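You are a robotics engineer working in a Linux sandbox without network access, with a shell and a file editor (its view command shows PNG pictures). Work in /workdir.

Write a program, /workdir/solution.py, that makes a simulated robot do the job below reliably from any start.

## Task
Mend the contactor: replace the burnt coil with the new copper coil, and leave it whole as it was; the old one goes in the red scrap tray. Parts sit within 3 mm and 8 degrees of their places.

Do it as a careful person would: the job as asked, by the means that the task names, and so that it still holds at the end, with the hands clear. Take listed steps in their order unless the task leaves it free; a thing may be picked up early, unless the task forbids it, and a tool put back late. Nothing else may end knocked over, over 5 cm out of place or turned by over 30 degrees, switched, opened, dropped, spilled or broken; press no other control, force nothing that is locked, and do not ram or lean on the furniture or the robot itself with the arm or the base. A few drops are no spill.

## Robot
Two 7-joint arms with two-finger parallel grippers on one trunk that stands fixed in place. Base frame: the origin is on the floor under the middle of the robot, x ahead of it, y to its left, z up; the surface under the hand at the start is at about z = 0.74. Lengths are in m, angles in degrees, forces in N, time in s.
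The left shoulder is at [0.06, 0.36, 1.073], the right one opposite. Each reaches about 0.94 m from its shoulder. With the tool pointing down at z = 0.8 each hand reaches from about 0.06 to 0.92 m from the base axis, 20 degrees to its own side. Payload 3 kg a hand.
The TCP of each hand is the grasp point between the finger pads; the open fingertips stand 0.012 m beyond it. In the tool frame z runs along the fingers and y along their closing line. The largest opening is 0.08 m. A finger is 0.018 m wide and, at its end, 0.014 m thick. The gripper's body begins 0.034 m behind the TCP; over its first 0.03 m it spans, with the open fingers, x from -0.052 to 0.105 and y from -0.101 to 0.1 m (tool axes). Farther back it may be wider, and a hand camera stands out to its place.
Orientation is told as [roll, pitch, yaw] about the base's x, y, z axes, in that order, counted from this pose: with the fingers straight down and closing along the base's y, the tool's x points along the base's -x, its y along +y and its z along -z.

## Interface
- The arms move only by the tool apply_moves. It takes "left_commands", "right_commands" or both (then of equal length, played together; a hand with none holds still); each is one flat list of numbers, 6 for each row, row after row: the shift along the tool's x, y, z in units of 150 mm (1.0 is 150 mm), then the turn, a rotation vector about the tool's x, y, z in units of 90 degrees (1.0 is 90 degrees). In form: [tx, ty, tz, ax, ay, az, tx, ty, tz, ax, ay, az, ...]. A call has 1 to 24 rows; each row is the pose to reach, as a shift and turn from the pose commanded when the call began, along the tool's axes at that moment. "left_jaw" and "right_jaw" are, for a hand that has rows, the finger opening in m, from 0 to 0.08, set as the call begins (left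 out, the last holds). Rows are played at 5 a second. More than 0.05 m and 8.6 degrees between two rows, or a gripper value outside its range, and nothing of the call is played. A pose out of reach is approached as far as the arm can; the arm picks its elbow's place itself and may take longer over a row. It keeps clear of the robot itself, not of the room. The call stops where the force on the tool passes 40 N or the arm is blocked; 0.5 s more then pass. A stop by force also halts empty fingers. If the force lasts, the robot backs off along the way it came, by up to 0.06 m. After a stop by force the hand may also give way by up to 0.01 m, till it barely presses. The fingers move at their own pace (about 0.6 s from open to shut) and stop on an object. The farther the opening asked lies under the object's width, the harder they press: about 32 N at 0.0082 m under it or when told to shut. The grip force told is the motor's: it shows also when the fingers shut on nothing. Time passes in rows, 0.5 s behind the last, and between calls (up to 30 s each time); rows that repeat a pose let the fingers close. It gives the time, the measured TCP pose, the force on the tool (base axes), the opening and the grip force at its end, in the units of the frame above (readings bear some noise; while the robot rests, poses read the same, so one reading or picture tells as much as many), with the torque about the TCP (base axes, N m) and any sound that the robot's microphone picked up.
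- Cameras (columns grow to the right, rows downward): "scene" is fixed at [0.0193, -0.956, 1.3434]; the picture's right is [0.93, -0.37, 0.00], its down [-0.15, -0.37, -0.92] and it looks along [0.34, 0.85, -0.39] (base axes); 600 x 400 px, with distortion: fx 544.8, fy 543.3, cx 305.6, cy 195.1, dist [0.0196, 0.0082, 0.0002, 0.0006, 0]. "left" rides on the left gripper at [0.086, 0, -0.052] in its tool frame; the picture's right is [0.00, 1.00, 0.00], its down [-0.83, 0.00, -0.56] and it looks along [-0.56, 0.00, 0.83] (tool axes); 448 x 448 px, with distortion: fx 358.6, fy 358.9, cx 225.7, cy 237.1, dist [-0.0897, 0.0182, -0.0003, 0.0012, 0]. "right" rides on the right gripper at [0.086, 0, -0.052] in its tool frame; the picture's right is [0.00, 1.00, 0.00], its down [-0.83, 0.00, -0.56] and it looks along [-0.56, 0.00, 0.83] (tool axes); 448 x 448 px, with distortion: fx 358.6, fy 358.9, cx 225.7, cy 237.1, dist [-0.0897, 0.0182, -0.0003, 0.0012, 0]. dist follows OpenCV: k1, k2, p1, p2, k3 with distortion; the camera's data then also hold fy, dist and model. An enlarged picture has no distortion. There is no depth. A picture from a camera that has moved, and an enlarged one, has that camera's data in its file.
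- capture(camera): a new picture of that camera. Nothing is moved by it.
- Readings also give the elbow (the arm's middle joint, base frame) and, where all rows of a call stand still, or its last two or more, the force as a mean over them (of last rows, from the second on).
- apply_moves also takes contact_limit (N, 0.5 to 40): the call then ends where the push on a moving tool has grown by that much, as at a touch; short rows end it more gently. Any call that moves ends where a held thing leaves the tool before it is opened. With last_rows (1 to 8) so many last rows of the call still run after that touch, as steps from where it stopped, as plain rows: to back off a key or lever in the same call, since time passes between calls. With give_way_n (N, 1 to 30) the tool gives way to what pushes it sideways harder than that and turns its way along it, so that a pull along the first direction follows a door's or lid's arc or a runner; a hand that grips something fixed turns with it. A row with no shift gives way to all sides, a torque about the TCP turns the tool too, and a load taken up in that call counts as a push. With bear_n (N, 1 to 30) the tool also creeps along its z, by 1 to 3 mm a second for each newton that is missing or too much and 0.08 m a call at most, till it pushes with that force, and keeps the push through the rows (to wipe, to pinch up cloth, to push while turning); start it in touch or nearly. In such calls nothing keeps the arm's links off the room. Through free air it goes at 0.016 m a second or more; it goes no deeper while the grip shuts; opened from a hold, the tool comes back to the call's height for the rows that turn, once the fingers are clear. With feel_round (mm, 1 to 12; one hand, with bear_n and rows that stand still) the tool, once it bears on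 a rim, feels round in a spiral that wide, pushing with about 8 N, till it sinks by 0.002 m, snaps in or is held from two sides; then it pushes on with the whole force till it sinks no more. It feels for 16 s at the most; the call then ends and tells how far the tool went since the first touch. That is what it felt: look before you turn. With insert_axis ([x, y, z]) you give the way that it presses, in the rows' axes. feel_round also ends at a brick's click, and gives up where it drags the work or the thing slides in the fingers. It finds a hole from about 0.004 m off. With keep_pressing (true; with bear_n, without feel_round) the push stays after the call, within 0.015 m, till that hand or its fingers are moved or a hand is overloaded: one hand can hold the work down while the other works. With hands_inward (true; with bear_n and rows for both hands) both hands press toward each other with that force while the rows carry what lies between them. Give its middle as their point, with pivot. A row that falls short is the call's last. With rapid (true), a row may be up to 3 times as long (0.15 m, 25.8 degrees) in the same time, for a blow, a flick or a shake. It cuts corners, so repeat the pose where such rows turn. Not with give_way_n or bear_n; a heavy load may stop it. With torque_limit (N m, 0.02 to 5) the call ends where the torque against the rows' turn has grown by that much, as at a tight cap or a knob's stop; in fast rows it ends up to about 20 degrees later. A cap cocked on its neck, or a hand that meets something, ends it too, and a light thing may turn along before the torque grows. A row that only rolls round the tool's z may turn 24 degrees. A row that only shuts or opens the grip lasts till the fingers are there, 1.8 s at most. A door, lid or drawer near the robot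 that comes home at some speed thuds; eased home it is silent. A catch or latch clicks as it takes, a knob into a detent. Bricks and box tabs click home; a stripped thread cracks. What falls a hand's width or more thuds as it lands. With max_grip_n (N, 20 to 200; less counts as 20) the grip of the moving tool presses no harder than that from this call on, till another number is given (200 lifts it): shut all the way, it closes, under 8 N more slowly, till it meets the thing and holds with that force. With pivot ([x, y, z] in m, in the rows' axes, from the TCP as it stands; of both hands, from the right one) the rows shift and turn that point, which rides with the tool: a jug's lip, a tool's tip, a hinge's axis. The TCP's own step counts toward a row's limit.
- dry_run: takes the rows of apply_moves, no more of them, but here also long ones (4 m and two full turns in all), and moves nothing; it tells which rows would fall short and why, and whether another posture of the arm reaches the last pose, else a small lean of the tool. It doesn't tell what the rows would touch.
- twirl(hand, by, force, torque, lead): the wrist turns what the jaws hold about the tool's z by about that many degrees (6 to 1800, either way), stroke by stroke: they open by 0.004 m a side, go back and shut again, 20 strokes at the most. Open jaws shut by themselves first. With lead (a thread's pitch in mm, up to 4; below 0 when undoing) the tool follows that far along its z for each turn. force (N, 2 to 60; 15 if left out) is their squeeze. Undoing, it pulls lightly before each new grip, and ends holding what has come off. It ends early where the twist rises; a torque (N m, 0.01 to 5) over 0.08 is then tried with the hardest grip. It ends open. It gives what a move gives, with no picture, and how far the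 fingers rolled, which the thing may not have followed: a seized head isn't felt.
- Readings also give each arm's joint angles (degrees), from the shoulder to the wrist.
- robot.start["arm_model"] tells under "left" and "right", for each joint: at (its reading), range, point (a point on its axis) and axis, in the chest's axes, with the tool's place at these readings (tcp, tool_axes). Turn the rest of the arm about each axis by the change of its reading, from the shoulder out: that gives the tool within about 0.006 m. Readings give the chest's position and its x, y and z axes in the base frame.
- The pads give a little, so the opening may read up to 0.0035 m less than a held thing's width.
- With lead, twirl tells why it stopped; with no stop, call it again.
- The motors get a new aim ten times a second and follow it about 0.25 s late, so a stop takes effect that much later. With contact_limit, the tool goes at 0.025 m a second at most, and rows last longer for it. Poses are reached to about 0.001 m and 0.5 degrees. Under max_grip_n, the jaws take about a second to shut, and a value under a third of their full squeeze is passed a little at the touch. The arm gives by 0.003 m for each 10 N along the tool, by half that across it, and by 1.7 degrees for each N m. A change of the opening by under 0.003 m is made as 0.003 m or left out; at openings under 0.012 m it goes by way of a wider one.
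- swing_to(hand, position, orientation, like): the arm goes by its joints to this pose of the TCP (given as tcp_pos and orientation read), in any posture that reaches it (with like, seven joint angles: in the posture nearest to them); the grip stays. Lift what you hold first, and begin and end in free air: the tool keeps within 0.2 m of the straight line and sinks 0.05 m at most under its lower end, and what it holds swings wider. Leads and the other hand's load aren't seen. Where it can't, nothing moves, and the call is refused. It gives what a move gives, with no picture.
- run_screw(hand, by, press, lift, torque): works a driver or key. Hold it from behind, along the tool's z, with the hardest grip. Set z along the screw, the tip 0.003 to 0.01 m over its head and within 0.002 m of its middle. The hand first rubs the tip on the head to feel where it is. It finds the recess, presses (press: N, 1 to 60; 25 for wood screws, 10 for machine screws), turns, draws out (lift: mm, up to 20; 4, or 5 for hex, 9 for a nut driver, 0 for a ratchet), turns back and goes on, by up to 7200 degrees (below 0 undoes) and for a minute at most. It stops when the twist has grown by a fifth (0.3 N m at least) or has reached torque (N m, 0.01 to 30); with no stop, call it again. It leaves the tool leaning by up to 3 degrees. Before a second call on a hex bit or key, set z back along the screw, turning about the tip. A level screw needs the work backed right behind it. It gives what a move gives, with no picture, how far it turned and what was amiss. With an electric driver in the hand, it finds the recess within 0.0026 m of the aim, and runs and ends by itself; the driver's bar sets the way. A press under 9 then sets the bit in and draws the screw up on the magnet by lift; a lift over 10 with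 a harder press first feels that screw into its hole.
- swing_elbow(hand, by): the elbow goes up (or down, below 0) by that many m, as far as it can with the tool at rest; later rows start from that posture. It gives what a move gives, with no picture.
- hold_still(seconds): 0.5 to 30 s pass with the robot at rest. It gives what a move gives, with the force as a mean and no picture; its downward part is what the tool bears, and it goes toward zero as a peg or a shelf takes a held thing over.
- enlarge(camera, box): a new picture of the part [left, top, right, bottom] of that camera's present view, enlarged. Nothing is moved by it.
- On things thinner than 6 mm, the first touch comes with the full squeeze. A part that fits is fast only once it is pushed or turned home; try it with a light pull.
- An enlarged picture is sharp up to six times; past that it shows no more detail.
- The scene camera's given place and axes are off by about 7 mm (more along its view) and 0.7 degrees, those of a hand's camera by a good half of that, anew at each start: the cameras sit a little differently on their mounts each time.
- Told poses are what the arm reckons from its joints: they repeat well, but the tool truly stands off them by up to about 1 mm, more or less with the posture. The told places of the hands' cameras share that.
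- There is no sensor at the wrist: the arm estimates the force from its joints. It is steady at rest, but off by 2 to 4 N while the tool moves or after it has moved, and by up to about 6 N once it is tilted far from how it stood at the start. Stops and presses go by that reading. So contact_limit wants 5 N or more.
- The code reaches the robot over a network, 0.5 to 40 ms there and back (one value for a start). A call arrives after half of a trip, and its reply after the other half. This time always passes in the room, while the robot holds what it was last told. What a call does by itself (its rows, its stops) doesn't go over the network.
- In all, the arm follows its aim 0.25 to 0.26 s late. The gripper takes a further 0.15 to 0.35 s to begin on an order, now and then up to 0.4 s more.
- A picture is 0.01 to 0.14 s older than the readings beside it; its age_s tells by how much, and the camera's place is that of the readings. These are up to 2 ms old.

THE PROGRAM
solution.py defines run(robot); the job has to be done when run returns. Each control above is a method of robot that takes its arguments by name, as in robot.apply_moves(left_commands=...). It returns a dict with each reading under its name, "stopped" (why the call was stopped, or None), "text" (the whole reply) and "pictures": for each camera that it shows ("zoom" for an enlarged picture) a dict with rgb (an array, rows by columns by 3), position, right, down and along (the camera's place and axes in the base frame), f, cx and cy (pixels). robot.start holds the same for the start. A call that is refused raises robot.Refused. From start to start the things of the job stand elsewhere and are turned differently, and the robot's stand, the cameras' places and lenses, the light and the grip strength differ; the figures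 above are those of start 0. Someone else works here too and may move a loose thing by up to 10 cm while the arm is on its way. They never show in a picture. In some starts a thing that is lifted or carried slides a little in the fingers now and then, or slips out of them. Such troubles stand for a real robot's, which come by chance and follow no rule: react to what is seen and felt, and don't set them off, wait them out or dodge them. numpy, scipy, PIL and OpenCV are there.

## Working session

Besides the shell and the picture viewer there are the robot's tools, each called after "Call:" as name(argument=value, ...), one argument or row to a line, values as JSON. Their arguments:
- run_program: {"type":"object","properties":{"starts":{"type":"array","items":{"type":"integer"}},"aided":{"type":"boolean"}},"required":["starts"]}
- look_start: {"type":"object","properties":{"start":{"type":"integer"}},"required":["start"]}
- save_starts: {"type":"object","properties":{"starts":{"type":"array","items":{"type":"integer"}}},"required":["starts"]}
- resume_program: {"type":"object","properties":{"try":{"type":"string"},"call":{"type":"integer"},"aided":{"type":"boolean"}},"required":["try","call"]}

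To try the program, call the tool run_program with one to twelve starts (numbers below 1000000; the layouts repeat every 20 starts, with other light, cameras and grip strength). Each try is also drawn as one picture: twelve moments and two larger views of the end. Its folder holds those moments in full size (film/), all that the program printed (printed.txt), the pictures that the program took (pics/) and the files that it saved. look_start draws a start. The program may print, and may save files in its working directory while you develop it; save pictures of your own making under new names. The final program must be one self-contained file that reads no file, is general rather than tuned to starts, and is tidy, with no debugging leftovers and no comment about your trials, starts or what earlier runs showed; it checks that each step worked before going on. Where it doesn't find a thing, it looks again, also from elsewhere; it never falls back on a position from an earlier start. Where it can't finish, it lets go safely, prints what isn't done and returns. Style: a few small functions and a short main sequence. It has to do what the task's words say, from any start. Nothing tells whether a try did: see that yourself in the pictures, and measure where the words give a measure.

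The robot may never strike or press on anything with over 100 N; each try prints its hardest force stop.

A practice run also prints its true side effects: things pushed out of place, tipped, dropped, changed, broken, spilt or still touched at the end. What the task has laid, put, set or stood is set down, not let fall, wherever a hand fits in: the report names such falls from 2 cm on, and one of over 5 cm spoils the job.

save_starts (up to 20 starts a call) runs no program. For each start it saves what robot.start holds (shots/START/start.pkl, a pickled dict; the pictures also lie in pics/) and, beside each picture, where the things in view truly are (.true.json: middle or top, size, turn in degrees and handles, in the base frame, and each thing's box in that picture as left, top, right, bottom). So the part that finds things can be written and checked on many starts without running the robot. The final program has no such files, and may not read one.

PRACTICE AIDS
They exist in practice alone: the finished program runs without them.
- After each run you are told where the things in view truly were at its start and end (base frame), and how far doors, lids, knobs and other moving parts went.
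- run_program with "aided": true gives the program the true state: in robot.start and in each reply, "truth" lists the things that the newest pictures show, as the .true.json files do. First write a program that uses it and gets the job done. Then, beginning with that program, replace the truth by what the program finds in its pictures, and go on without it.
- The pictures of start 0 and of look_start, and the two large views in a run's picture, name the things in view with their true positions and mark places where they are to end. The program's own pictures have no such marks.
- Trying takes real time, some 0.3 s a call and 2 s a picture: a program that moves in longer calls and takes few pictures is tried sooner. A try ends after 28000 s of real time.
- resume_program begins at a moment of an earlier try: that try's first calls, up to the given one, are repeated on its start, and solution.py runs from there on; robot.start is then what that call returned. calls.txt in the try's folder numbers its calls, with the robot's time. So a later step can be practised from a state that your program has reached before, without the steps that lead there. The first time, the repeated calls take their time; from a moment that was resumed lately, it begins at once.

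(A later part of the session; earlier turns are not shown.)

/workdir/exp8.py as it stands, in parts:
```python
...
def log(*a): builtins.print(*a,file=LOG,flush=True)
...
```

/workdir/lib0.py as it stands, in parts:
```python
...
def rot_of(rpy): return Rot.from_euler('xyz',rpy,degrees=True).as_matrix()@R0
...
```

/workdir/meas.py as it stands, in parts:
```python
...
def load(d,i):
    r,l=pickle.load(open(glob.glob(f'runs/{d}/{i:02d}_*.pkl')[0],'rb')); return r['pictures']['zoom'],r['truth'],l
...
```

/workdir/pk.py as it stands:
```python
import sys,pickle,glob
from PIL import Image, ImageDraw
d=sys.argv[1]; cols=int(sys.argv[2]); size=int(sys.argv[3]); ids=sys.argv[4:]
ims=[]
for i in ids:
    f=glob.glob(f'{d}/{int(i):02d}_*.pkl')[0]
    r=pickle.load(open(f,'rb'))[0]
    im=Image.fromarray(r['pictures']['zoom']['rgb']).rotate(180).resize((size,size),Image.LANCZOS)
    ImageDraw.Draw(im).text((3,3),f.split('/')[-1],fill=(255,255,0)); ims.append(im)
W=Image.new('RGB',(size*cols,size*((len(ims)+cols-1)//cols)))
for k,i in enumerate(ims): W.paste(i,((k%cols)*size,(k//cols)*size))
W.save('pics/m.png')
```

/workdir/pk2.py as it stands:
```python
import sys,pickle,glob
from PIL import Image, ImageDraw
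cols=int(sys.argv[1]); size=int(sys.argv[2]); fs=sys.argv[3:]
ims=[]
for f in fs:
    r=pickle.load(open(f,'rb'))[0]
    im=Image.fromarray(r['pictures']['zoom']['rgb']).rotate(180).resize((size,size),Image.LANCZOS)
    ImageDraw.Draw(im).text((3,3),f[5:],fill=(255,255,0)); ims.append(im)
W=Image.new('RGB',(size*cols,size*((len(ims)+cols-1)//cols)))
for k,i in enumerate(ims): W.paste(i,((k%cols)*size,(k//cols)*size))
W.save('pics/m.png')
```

```bash
cd /workdir; grep "LEAN\|SHORT" runs/011_start40/log.txt | cut -c1-420; cat > hand.py <<'E'
import pickle,glob,numpy as np,cv2,sys
from lib0 import rot_of
ims=[]
for f in sorted(glob.glob(sys.argv[1]+'/*hand.pkl')):
    r,l=pickle.load(open(f,'rb')); p=r['pictures']['zoom']; im=cv2.resize(p['rgb'],None,fx=1,fy=1).copy()
    R=rot_of(l['right_orientation']); t=np.array(l['right_tcp_pos'])
    def pr(P):
        q=(np.array(P)/1000@R.T+t-p['position'])@np.c_[p['right'],p['down'],p['along']]; return (q[:2]/q[2]*p['f']+[p['cx'],p['cy']]).astype(int)
    for z in range(0,-260,-50):
        cv2.line(im,pr([-50,0,z]),pr([100,0,z]),(255,0,0),1); cv2.line(im,pr([0,-100,z]),pr([0,100,z]),(0,255,0),1)
    ims.append(im)
cv2.imwrite('pics/m.png',np.hstack(ims)[:,:,::-1])
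E
python hand.py runs/011_start40
```

```text
LEAN ('y', -35) cam z -0.007 0.0154 [0.1, -34.9, -0.1] [-0.4, 53.4, 2.0, 103.4, 8.3, -11.8, -8.4] ['stopped in row 19 (right hand): the force on the tool change']
LEAN ('y', -40) cam z -0.015 0.0233 [-0.2, -39.7, 0.2] [-1.4, 53.7, 3.0, 104.9, 6.9, -18.4, -7.9] ['stopped in row 16 (right hand): the force on the tool change']
LEAN ('y', -45) cam z -0.024 0.0332 [0.0, -45.0, -0.1] [-2.6, 54.2, 4.1, 106.1, 5.4, -25.4, -7.3] ['stopped in row 14 (right hand): the force on the tool change']
LEAN ('y', -50) cam z -0.032 0.0419 [-0.1, -50.2, 0.0] [-3.0, 55.2, 4.5, 106.7, 4.0, -32.1, -6.5] ['stopped in row 12 (right hand): the force on the tool change']
SHORT [] ['stopped', 'text', 'time', 'chest position', 'chest axes', 'truth', 'pictures']
SHORT [] ['stopped', 'text', 'time', 'chest position', 'chest axes', 'truth', 'pictures']
SHORT [] ['stopped', 'text', 'time', 'chest position', 'chest axes', 'truth', 'pictures']
SHORT [] ['stopped', 'text', 'time', 'chest position', 'chest axes', 'truth', 'pictures']
SHORT [] ['stopped', 'text', 'time', 'chest position', 'chest axes', 'truth', 'pictures']
SHORT [] ['stopped', 'text', 'time', 'chest position', 'chest axes', 'truth', 'pictures']
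SHORT [] ['stopped', 'text', 'time', 'chest position', 'chest axes', 'truth', 'pictures']
SHORT [] ['stopped', 'text', 'time', 'chest position', 'chest axes', 'truth', 'pictures']
LEAN ('y', -55) cam z -0.041 0.0906 [-0.2, -53.5, 0.3] [1.0, 49.8, -1.5, 109.8, -1.4, -33.0, 1.9] []
SHORT [] ['stopped', 'text', 'time', 'chest position', 'chest axes', 'truth', 'pictures']
SHORT [] ['stopped', 'text', 'time', 'chest position', 'chest axes', 'truth', 'pictures']
SHORT [] ['stopped', 'text', 'time', 'chest position', 'chest axes', 'truth', 'pictures']
SHORT [] ['stopped', 'text', 'time', 'chest position', 'chest axes', 'truth', 'pictures']
SHORT [] ['stopped', 'text', 'time', 'chest position', 'chest axes', 'truth', 'pictures']
SHORT [] ['stopped', 'text', 'time', 'chest position', 'chest axes', 'truth', 'pictures']
SHORT [] ['stopped', 'text', 'time', 'chest position', 'chest axes', 'truth', 'pictures']
LEAN ('y', -60) cam z -0.048 0.0872 [0.1, -53.2, 0.1] [0.8, 50.1, -1.3, 109.6, -1.5, -32.9, 1.9] []
SHORT [] ['stopped', 'text', 'time', 'chest position', 'chest axes', 'truth', 'pictures']
SHORT [] ['stopped', 'text', 'time', 'chest position', 'chest axes', 'truth', 'pictures']
SHORT [] ['stopped', 'text', 'time', 'chest position', 'chest axes', 'truth', 'pictures']
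SHORT [] ['stopped', 'text', 'time', 'chest position', 'chest axes', 'truth', 'pictures']
SHORT [] ['stopped', 'text', 'time', 'chest position', 'chest axes', 'truth', 'pictures']
SHORT [] ['stopped', 'text', 'time', 'chest position', 'chest axes', 'truth', 'pictures']
LEAN ('y', -70) cam z -0.063 0.0899 [0.0, -53.2, 0.1] [-0.4, 49.7, 0.4, 110.0, 0.0, -32.8, -0.4] []
LEAN ('x', 20) cam z 0.049 0.0232 [-19.7, -0.1, 89.9] [-5.6, 41.5, 3.1, 116.7, -19.5, 2.3, -74.2] ['stopped in row 9 (right hand): the force on the tool changed']
LEAN ('x', 30) cam z 0.045 0.0279 [-30.1, -0.2, 89.9] [2.3, 43.0, -6.3, 120.3, -20.6, -14.1, -69.6] ['stopped in row 8 (right hand): the force on the tool changed']
SHORT [] ['stopped', 'text', 'time', 'chest position', 'chest axes', 'truth', 'pictures']
SHORT [] ['stopped', 'text', 'time', 'chest position', 'chest axes', 'truth', 'pictures']
LEAN ('x', 45) cam z 0.037 0.0661 [-44.8, 0.2, 90.0] [-1.8, 42.5, 2.6, 125.8, 2.8, -33.2, -93.6] []
LEAN ('x', -20) cam z 0.049 0.0234 [20.0, 0.0, 90.1] [1.8, 52.0, -2.2, 83.2, 1.9, 64.8, -91.2] ['stopped in row 9 (right hand): the force on the tool changed']
LEAN ('x', -30) cam z 0.045 0.028 [30.3, 0.0, 90.1] [0.7, 59.8, -1.0, 68.0, 0.8, 82.6, -90.5] ['stopped in row 8 (right hand): the force on the tool changed']
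LEAN ('y', 40) cam z 0.095 0.0154 [-0.1, 39.8, 169.7] [18.9, 57.9, -25.8, 102.4, -25.3, -17.8, -130.8] ['stopped in row 19 (right hand): the force on the tool change']
LEAN ('y', 50) cam z 0.099 0.0147 [-0.2, 50.1, 170.0] [30.8, 67.6, -38.3, 103.2, -12.8, -31.0, -127.9] ['stopped in row 18 (right hand): the force on the tool change']
SHORT [] ['stopped', 'text', 'time', 'chest position', 'chest axes', 'truth', 'pictures']
SHORT [] ['stopped', 'text', 'time', 'chest position', 'chest axes', 'truth', 'pictures']
LEAN ('y', 55) cam z 0.1 0.078 [0.9, 55.0, 170.4] [30.3, 58.4, -34.0, 109.7, -0.8, -32.8, -144.8] []
SHORT [] ['stopped', 'text', 'time', 'chest position', 'chest axes', 'truth', 'pictures']
SHORT [] ['stopped', 'text', 'time', 'chest position', 'chest axes', 'truth', 'pictures']
SHORT [] ['stopped', 'text', 'time', 'chest position', 'chest axes', 'truth', 'pictures']
SHORT [] ['stopped', 'text', 'time', 'chest position', 'chest axes', 'truth', 'pictures']
SHORT [] ['stopped', 'text', 'time', 'chest position', 'chest axes', 'truth', 'pictures']
SHORT [] ['stopped', 'text', 'time', 'chest position', 'chest axes', 'truth', 'pictures']
SHORT [] ['stopped', 'text', 'time', 'chest position', 'chest axes', 'truth', 'pictures']
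SHORT [] ['stopped', 'text', 'time', 'chest position', 'chest axes', 'truth', 'pictures']
LEAN ('y', 60) cam z 0.1 0.0903 [1.2, 56.5, 170.2] [31.1, 57.6, -34.1, 110.1, 1.9, -33.1, -147.0] []
SHORT [] ['stopped', 'text', 'time', 'chest position', 'chest axes', 'truth', 'pictures']
SHORT [] ['stopped', 'text', 'time', 'chest position', 'chest axes', 'truth', 'pictures']
SHORT [] ['stopped', 'text', 'time', 'chest position', 'chest axes', 'truth', 'pictures']
SHORT [] ['stopped', 'text', 'time', 'chest position', 'chest axes', 'truth', 'pictures']
SHORT [] ['stopped', 'text', 'time', 'chest position', 'chest axes', 'truth', 'pictures']
SHORT [] ['stopped', 'text', 'time', 'chest position', 'chest axes', 'truth', 'pictures']
SHORT [] ['stopped', 'text', 'time', 'chest position', 'chest axes', 'truth', 'pictures']
LEAN ('y', 65) cam z 0.1 0.0859 [2.9, 56.7, 171.0] [36.4, 61.5, -41.3, 109.9, -2.0, -32.7, -137.2] []
SHORT [] ['stopped', 'text', 'time', 'chest position', 'chest axes', 'truth', 'pictures']
SHORT [] ['stopped', 'text', 'time', 'chest position', 'chest axes', 'truth', 'pictures']
SHORT [] ['stopped', 'text', 'time', 'chest position', 'chest axes', 'truth', 'pictures']
SHORT [] ['stopped', 'text', 'time', 'chest position', 'chest axes', 'truth', 'pictures']
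SHORT [] ['stopped', 'text', 'time', 'chest position', 'chest axes', 'truth', 'pictures']
SHORT [] ['stopped', 'text', 'time', 'chest position', 'chest axes', 'truth', 'pictures']
LEAN ('y', 70) cam z 0.099 0.0893 [3.1, 57.0, 170.6] [35.8, 60.3, -39.6, 110.4, 1.4, -32.6, -141.3] []
SHORT [] ['stopped', 'text', 'time', 'chest position', 'chest axes', 'truth', 'pictures']
SHORT [] ['stopped', 'text', 'time', 'chest position', 'chest axes', 'truth', 'pictures']
SHORT [] ['stopped', 'text', 'time', 'chest position', 'chest axes', 'truth', 'pictures']
SHORT [] ['stopped', 'text', 'time', 'chest position', 'chest axes', 'truth', 'pictures']
SHORT [] ['stopped', 'text', 'time', 'chest position', 'chest axes', 'truth', 'pictures']
SHORT [] ['stopped', 'text', 'time', 'chest position', 'chest axes', 'truth', 'pictures']
SHORT [] ['stopped', 'text', 'time', 'chest position', 'chest axes', 'truth', 'pictures']
LEAN ('y', 80) cam z 0.094 0.0832 [4.4, 57.9, 171.2] [38.3, 63.5, -42.5, 109.7, 2.0, -32.9, -138.0] []
```

View /workdir/pics/m.png

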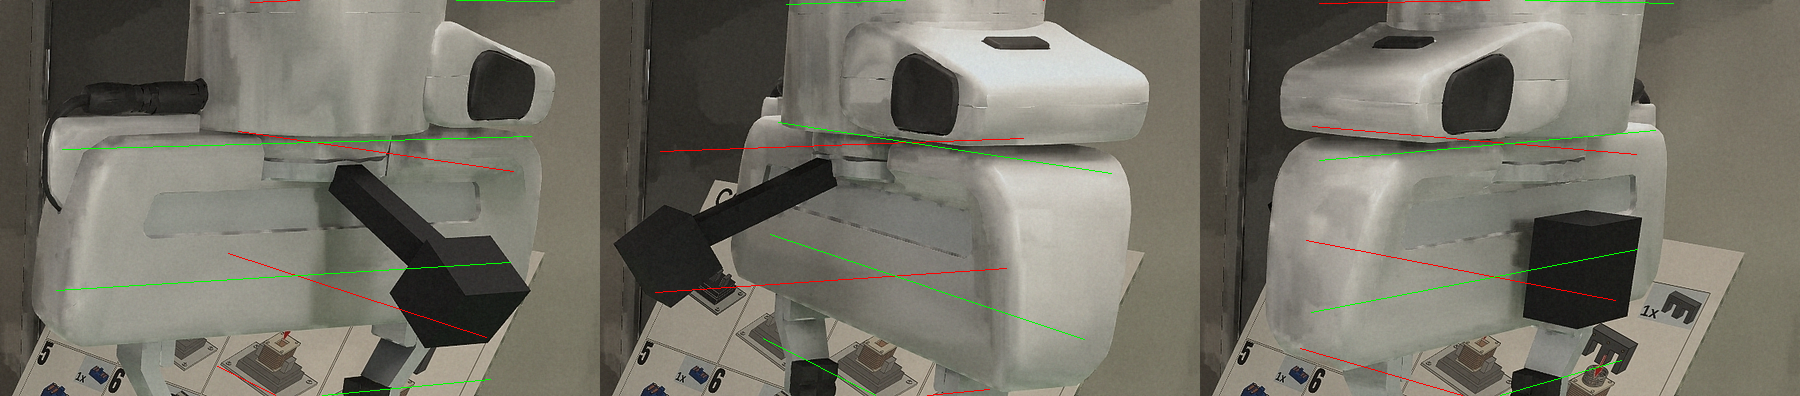

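```bash
cd /workdir; python - <<'E'
import pickle,glob
for f in sorted(glob.glob('runs/007_start2[04]/*lost*.pkl')+glob.glob('runs/008_start1/*lost*.pkl')): print(f)
E
grep -h "stopped in row" runs/*/printed.txt | cut -c1-400 | sort | uniq -c | sort -rn | head -5; grep -h "STOP" runs/00[4789]*/printed.txt runs/00[789]*/log.txt | sed 's/[0-9]\+/N/g' | sort | uniq -c | sort -rn | head; sed -n 10,16p runs/009_start21/calls.txt | cut -c1-400
python pk2.py 4 400 runs/007_start*/*lost*.pkl runs/008_start1/*lost*.pkl runs/007_start25/*hover*.pkl runs/007_start26/*held*.pkl
```

```text
runs/007_start20/20_lost_spring.pkl
runs/007_start20/23_lost_spring.pkl
runs/007_start20/26_lost_spring.pkl
runs/007_start20/29_lost_spring.pkl
runs/007_start24/36_lost_core.pkl
runs/008_start1/10_lost_core.pkl
runs/008_start1/25_lost_coil.pkl
runs/008_start1/39_lost_carrier.pkl
      4 STOP stopped in row 5 (left hand): the force on the tool changed by as much as was asked; the commanded pose now lies on the row's line, as far along as the tool got
      3 STOP stopped in row 9 (left hand): the force on the tool changed by as much as was asked; the commanded pose now lies on the row's line, as far along as the tool got
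      1 down t 95.2 p [0.4903, 0.2199, 0.7763] [-0.1, 0.1, -89.8] F [0.6, 0.2, 0.3] gap 0.0157 34.7 stopped in row 5 (left hand): the force on the tool changed by as much as was asked; the commanded pose now lies on the row's line, as far along as the tool got {}
      1 down t 64.5 p [0.56, 0.2197, 0.7581] [0.2, 0.0, -90.1] F [1.0, 0.3, 0.0] gap 0.0297 20.8 stopped in row 10 (left hand): the force on the tool changed by as much as was asked; the commanded pose now lies on the row's line, as far along as the tool got {}
      1 down t 32.0 p [0.4202, 0.3605, 0.8028] [0.0, 0.2, -89.8] F [1.6, -0.4, -0.2] gap 0.0537 35.4 stopped in row 5 (left hand): the force on the tool changed by as much as was asked; the commanded pose now lies on the row's line, as far along as the tool got {}
     88 STOP stopped in row N (left hand): the force on the tool changed by as much as was asked; the commanded pose now lies on the row's line, as far along as the tool got
      6 STOP stopped in row N (left hand): the force on the tool passed its limit at N N (the readings are from after the stop); the commanded pose is now the measured one
      5 STOP stopped in row N (left hand): the held thing left the tool; the commanded pose is now the measured one
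      2 STOP stopped in row N (left hand): the arm was blocked (hand on something outside); the commanded pose is now the measured one
10 15.0 s apply_moves
11 16.0 s apply_moves
12 16.0 s enlarge
13 19.0 s apply_moves
14 19.9 s apply_moves
15 20.0 s enlarge
16 24.6 s apply_moves
```

View /workdir/pics/m.png

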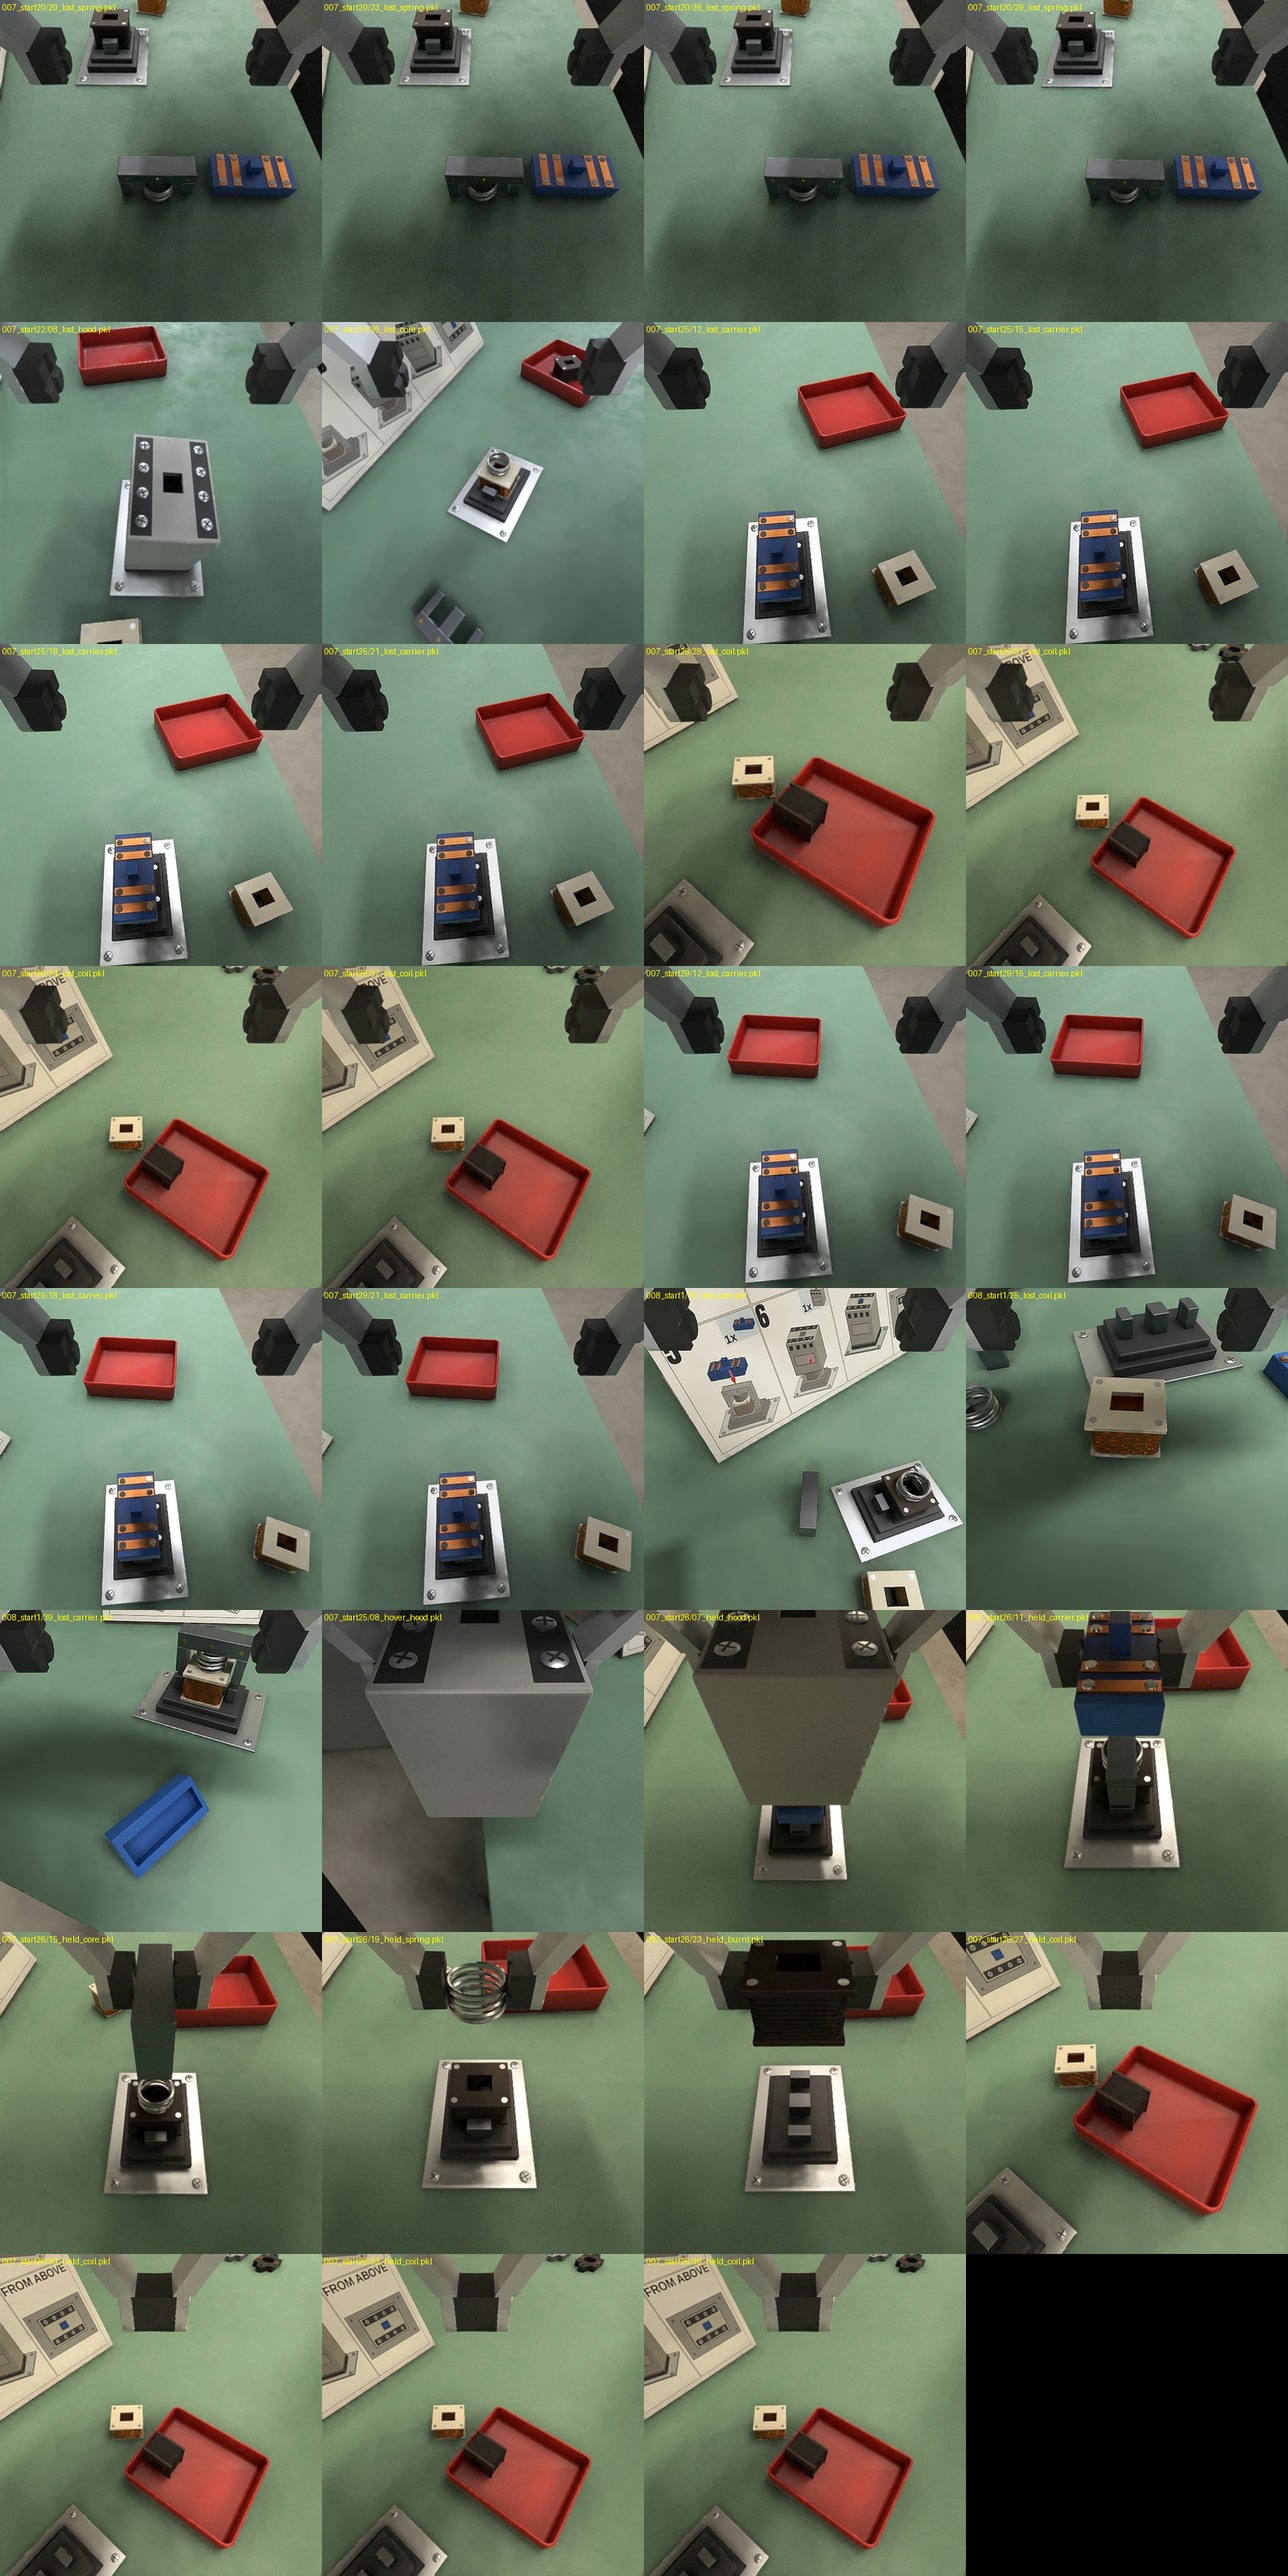

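```bash
cd /workdir; ls runs/004_start1 | tr '\n' ' ' | cut -c1-900; python - <<'E'
import pickle,glob,numpy as np,cv2
for d in sorted(glob.glob('runs/00[57]_start*')):
    r,l=pickle.load(open(d+'/01_survey.pkl','rb')); im=cv2.GaussianBlur(r['pictures']['zoom']['rgb'].astype(np.float32),(0,0),1.5)+4
    ch=np.log(im[...,[0,2]]/im[...,1:2]); g=(ch[...,0]<-0.12)&(ch[...,1]<-0.05)
    m=np.median(ch[g],0); dist=np.linalg.norm(ch-m,axis=2)
    g2=dist<0.15
    s=cv2.GaussianBlur(np.sqrt(r['pictures']['zoom']['rgb'].astype(np.float32)+5),(0,0),1.0); gx=cv2.Sobel(s,-1,1,0)/8; gy=cv2.Sobel(s,-1,0,1)/8; gm=np.sqrt((gx**2+gy**2).sum(2))
    W=im[...,1]>np.percentile(im[...,1],93)
    print(d,np.round(m,2),'frac',g.mean().round(2),'spread',np.round(np.percentile(dist[g2],[50,95,99]),3),'lum',np.median(im[g2,1]).round(),'noise',np.median(gm).round(3),'white',np.round(np.median(ch[W&~g2],0)-m,2))
E
python pk.py runs/004_start1 3 600 18 21 22 20 38 39
```

```text
00_hood_on.pkl 01_hood_on.pkl 02_hood_on.pkl 03_hood_on.pkl 04_hood_on.pkl 05_held.pkl 06_parked.pkl 07_parked.pkl 08_stack.pkl 09_stack.pkl 10_held.pkl 11_parked.pkl 12_parked.pkl 13_stack.pkl 14_stack.pkl 15_held.pkl 16_parked.pkl 17_parked.pkl 18_stack.pkl 19_stack.pkl 20_held.pkl 21_parked.pkl 22_parked.pkl 23_stack.pkl 24_stack.pkl 25_held.pkl 26_parked.pkl 27_parked.pkl 28_stack.pkl 29_stack.pkl 30_bare.pkl 31_coil.pkl 32_coil.pkl 33_coil.pkl 34_held.pkl 35_stack.pkl 36_stack.pkl 37_held.pkl 38_stack.pkl 39_held.pkl 40_stack.pkl 41_held.pkl 42_stack.pkl 43_held.pkl 44_stack.pkl calls.txt film film.png pics printed.txt solution.py 
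runs/005_start0 [-0.25 -0.14] frac 0.56 spread [0.014 0.035 0.115] lum 108.0 noise 0.062 white [0.25 0.09]
runs/005_start11 [-0.2  -0.19] frac 0.57 spread [0.017 0.044 0.114] lum 129.0 noise 0.077 white [0.24 0.1 ]
runs/005_start12 [-0.24 -0.11] frac 0.51 spread [0.016 0.054 0.118] lum 122.0 noise 0.053 white [0.24 0.09]
runs/005_start15 [-0.21 -0.16] frac 0.51 spread [0.02  0.052 0.124] lum 145.0 noise 0.08 white [0.23 0.1 ]
runs/005_start16 [-0.14 -0.23] frac 0.46 spread [0.011 0.045 0.113] lum 136.0 noise 0.046 white [0.24 0.1 ]
runs/005_start19 [-0.18 -0.2 ] frac 0.44 spread [0.015 0.05  0.122] lum 128.0 noise 0.054 white [0.24 0.1 ]
runs/005_start2 [-0.23 -0.1 ] frac 0.55 spread [0.017 0.045 0.115] lum 121.0 noise 0.079 white [0.24 0.09]
runs/005_start3 [-0.18 -0.22] frac 0.51 spread [0.014 0.043 0.116] lum 128.0 noise 0.076 white [0.24 0.1 ]
runs/005_start5 [-0.16 -0.25] frac 0.48 spread [0.013 0.047 0.119] lum 118.0 noise 0.071 white [0.22 0.11]
runs/005_start6 [-0.14 -0.2 ] frac 0.34 spread [0.022 0.067 0.12 ] lum 152.0 noise 0.069 white [0.22 0.12]
runs/005_start8 [-0.17 -0.23] frac 0.45 spread [0.023 0.058 0.122] lum 150.0 noise 0.055 white [0.22 0.1 ]
runs/005_start9 [-0.23 -0.18] frac 0.51 spread [0.012 0.046 0.118] lum 120.0 noise 0.055 white [0.24 0.09]
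runs/007_start20 [-0.2  -0.16] frac 0.54 spread [0.02  0.047 0.116] lum 135.0 noise 0.081 white [0.24 0.09]
runs/007_start22 [-0.24 -0.13] frac 0.56 spread [0.011 0.034 0.114] lum 124.0 noise 0.06 white [0.25 0.09]
runs/007_start24 [-0.23 -0.12] frac 0.51 spread [0.012 0.038 0.12 ] lum 151.0 noise 0.051 white [0.24 0.09]
runs/007_start25 [-0.21 -0.16] frac 0.5 spread [0.016 0.049 0.126] lum 152.0 noise 0.059 white [0.22 0.1 ]
runs/007_start26 [-0.15 -0.28] frac 0.46 spread [0.012 0.044 0.116] lum 123.0 noise 0.069 white [0.23 0.11]
runs/007_start29 [-0.21 -0.16] frac 0.5 spread [0.016 0.047 0.126] lum 139.0 noise 0.052 white [0.23 0.09]
```

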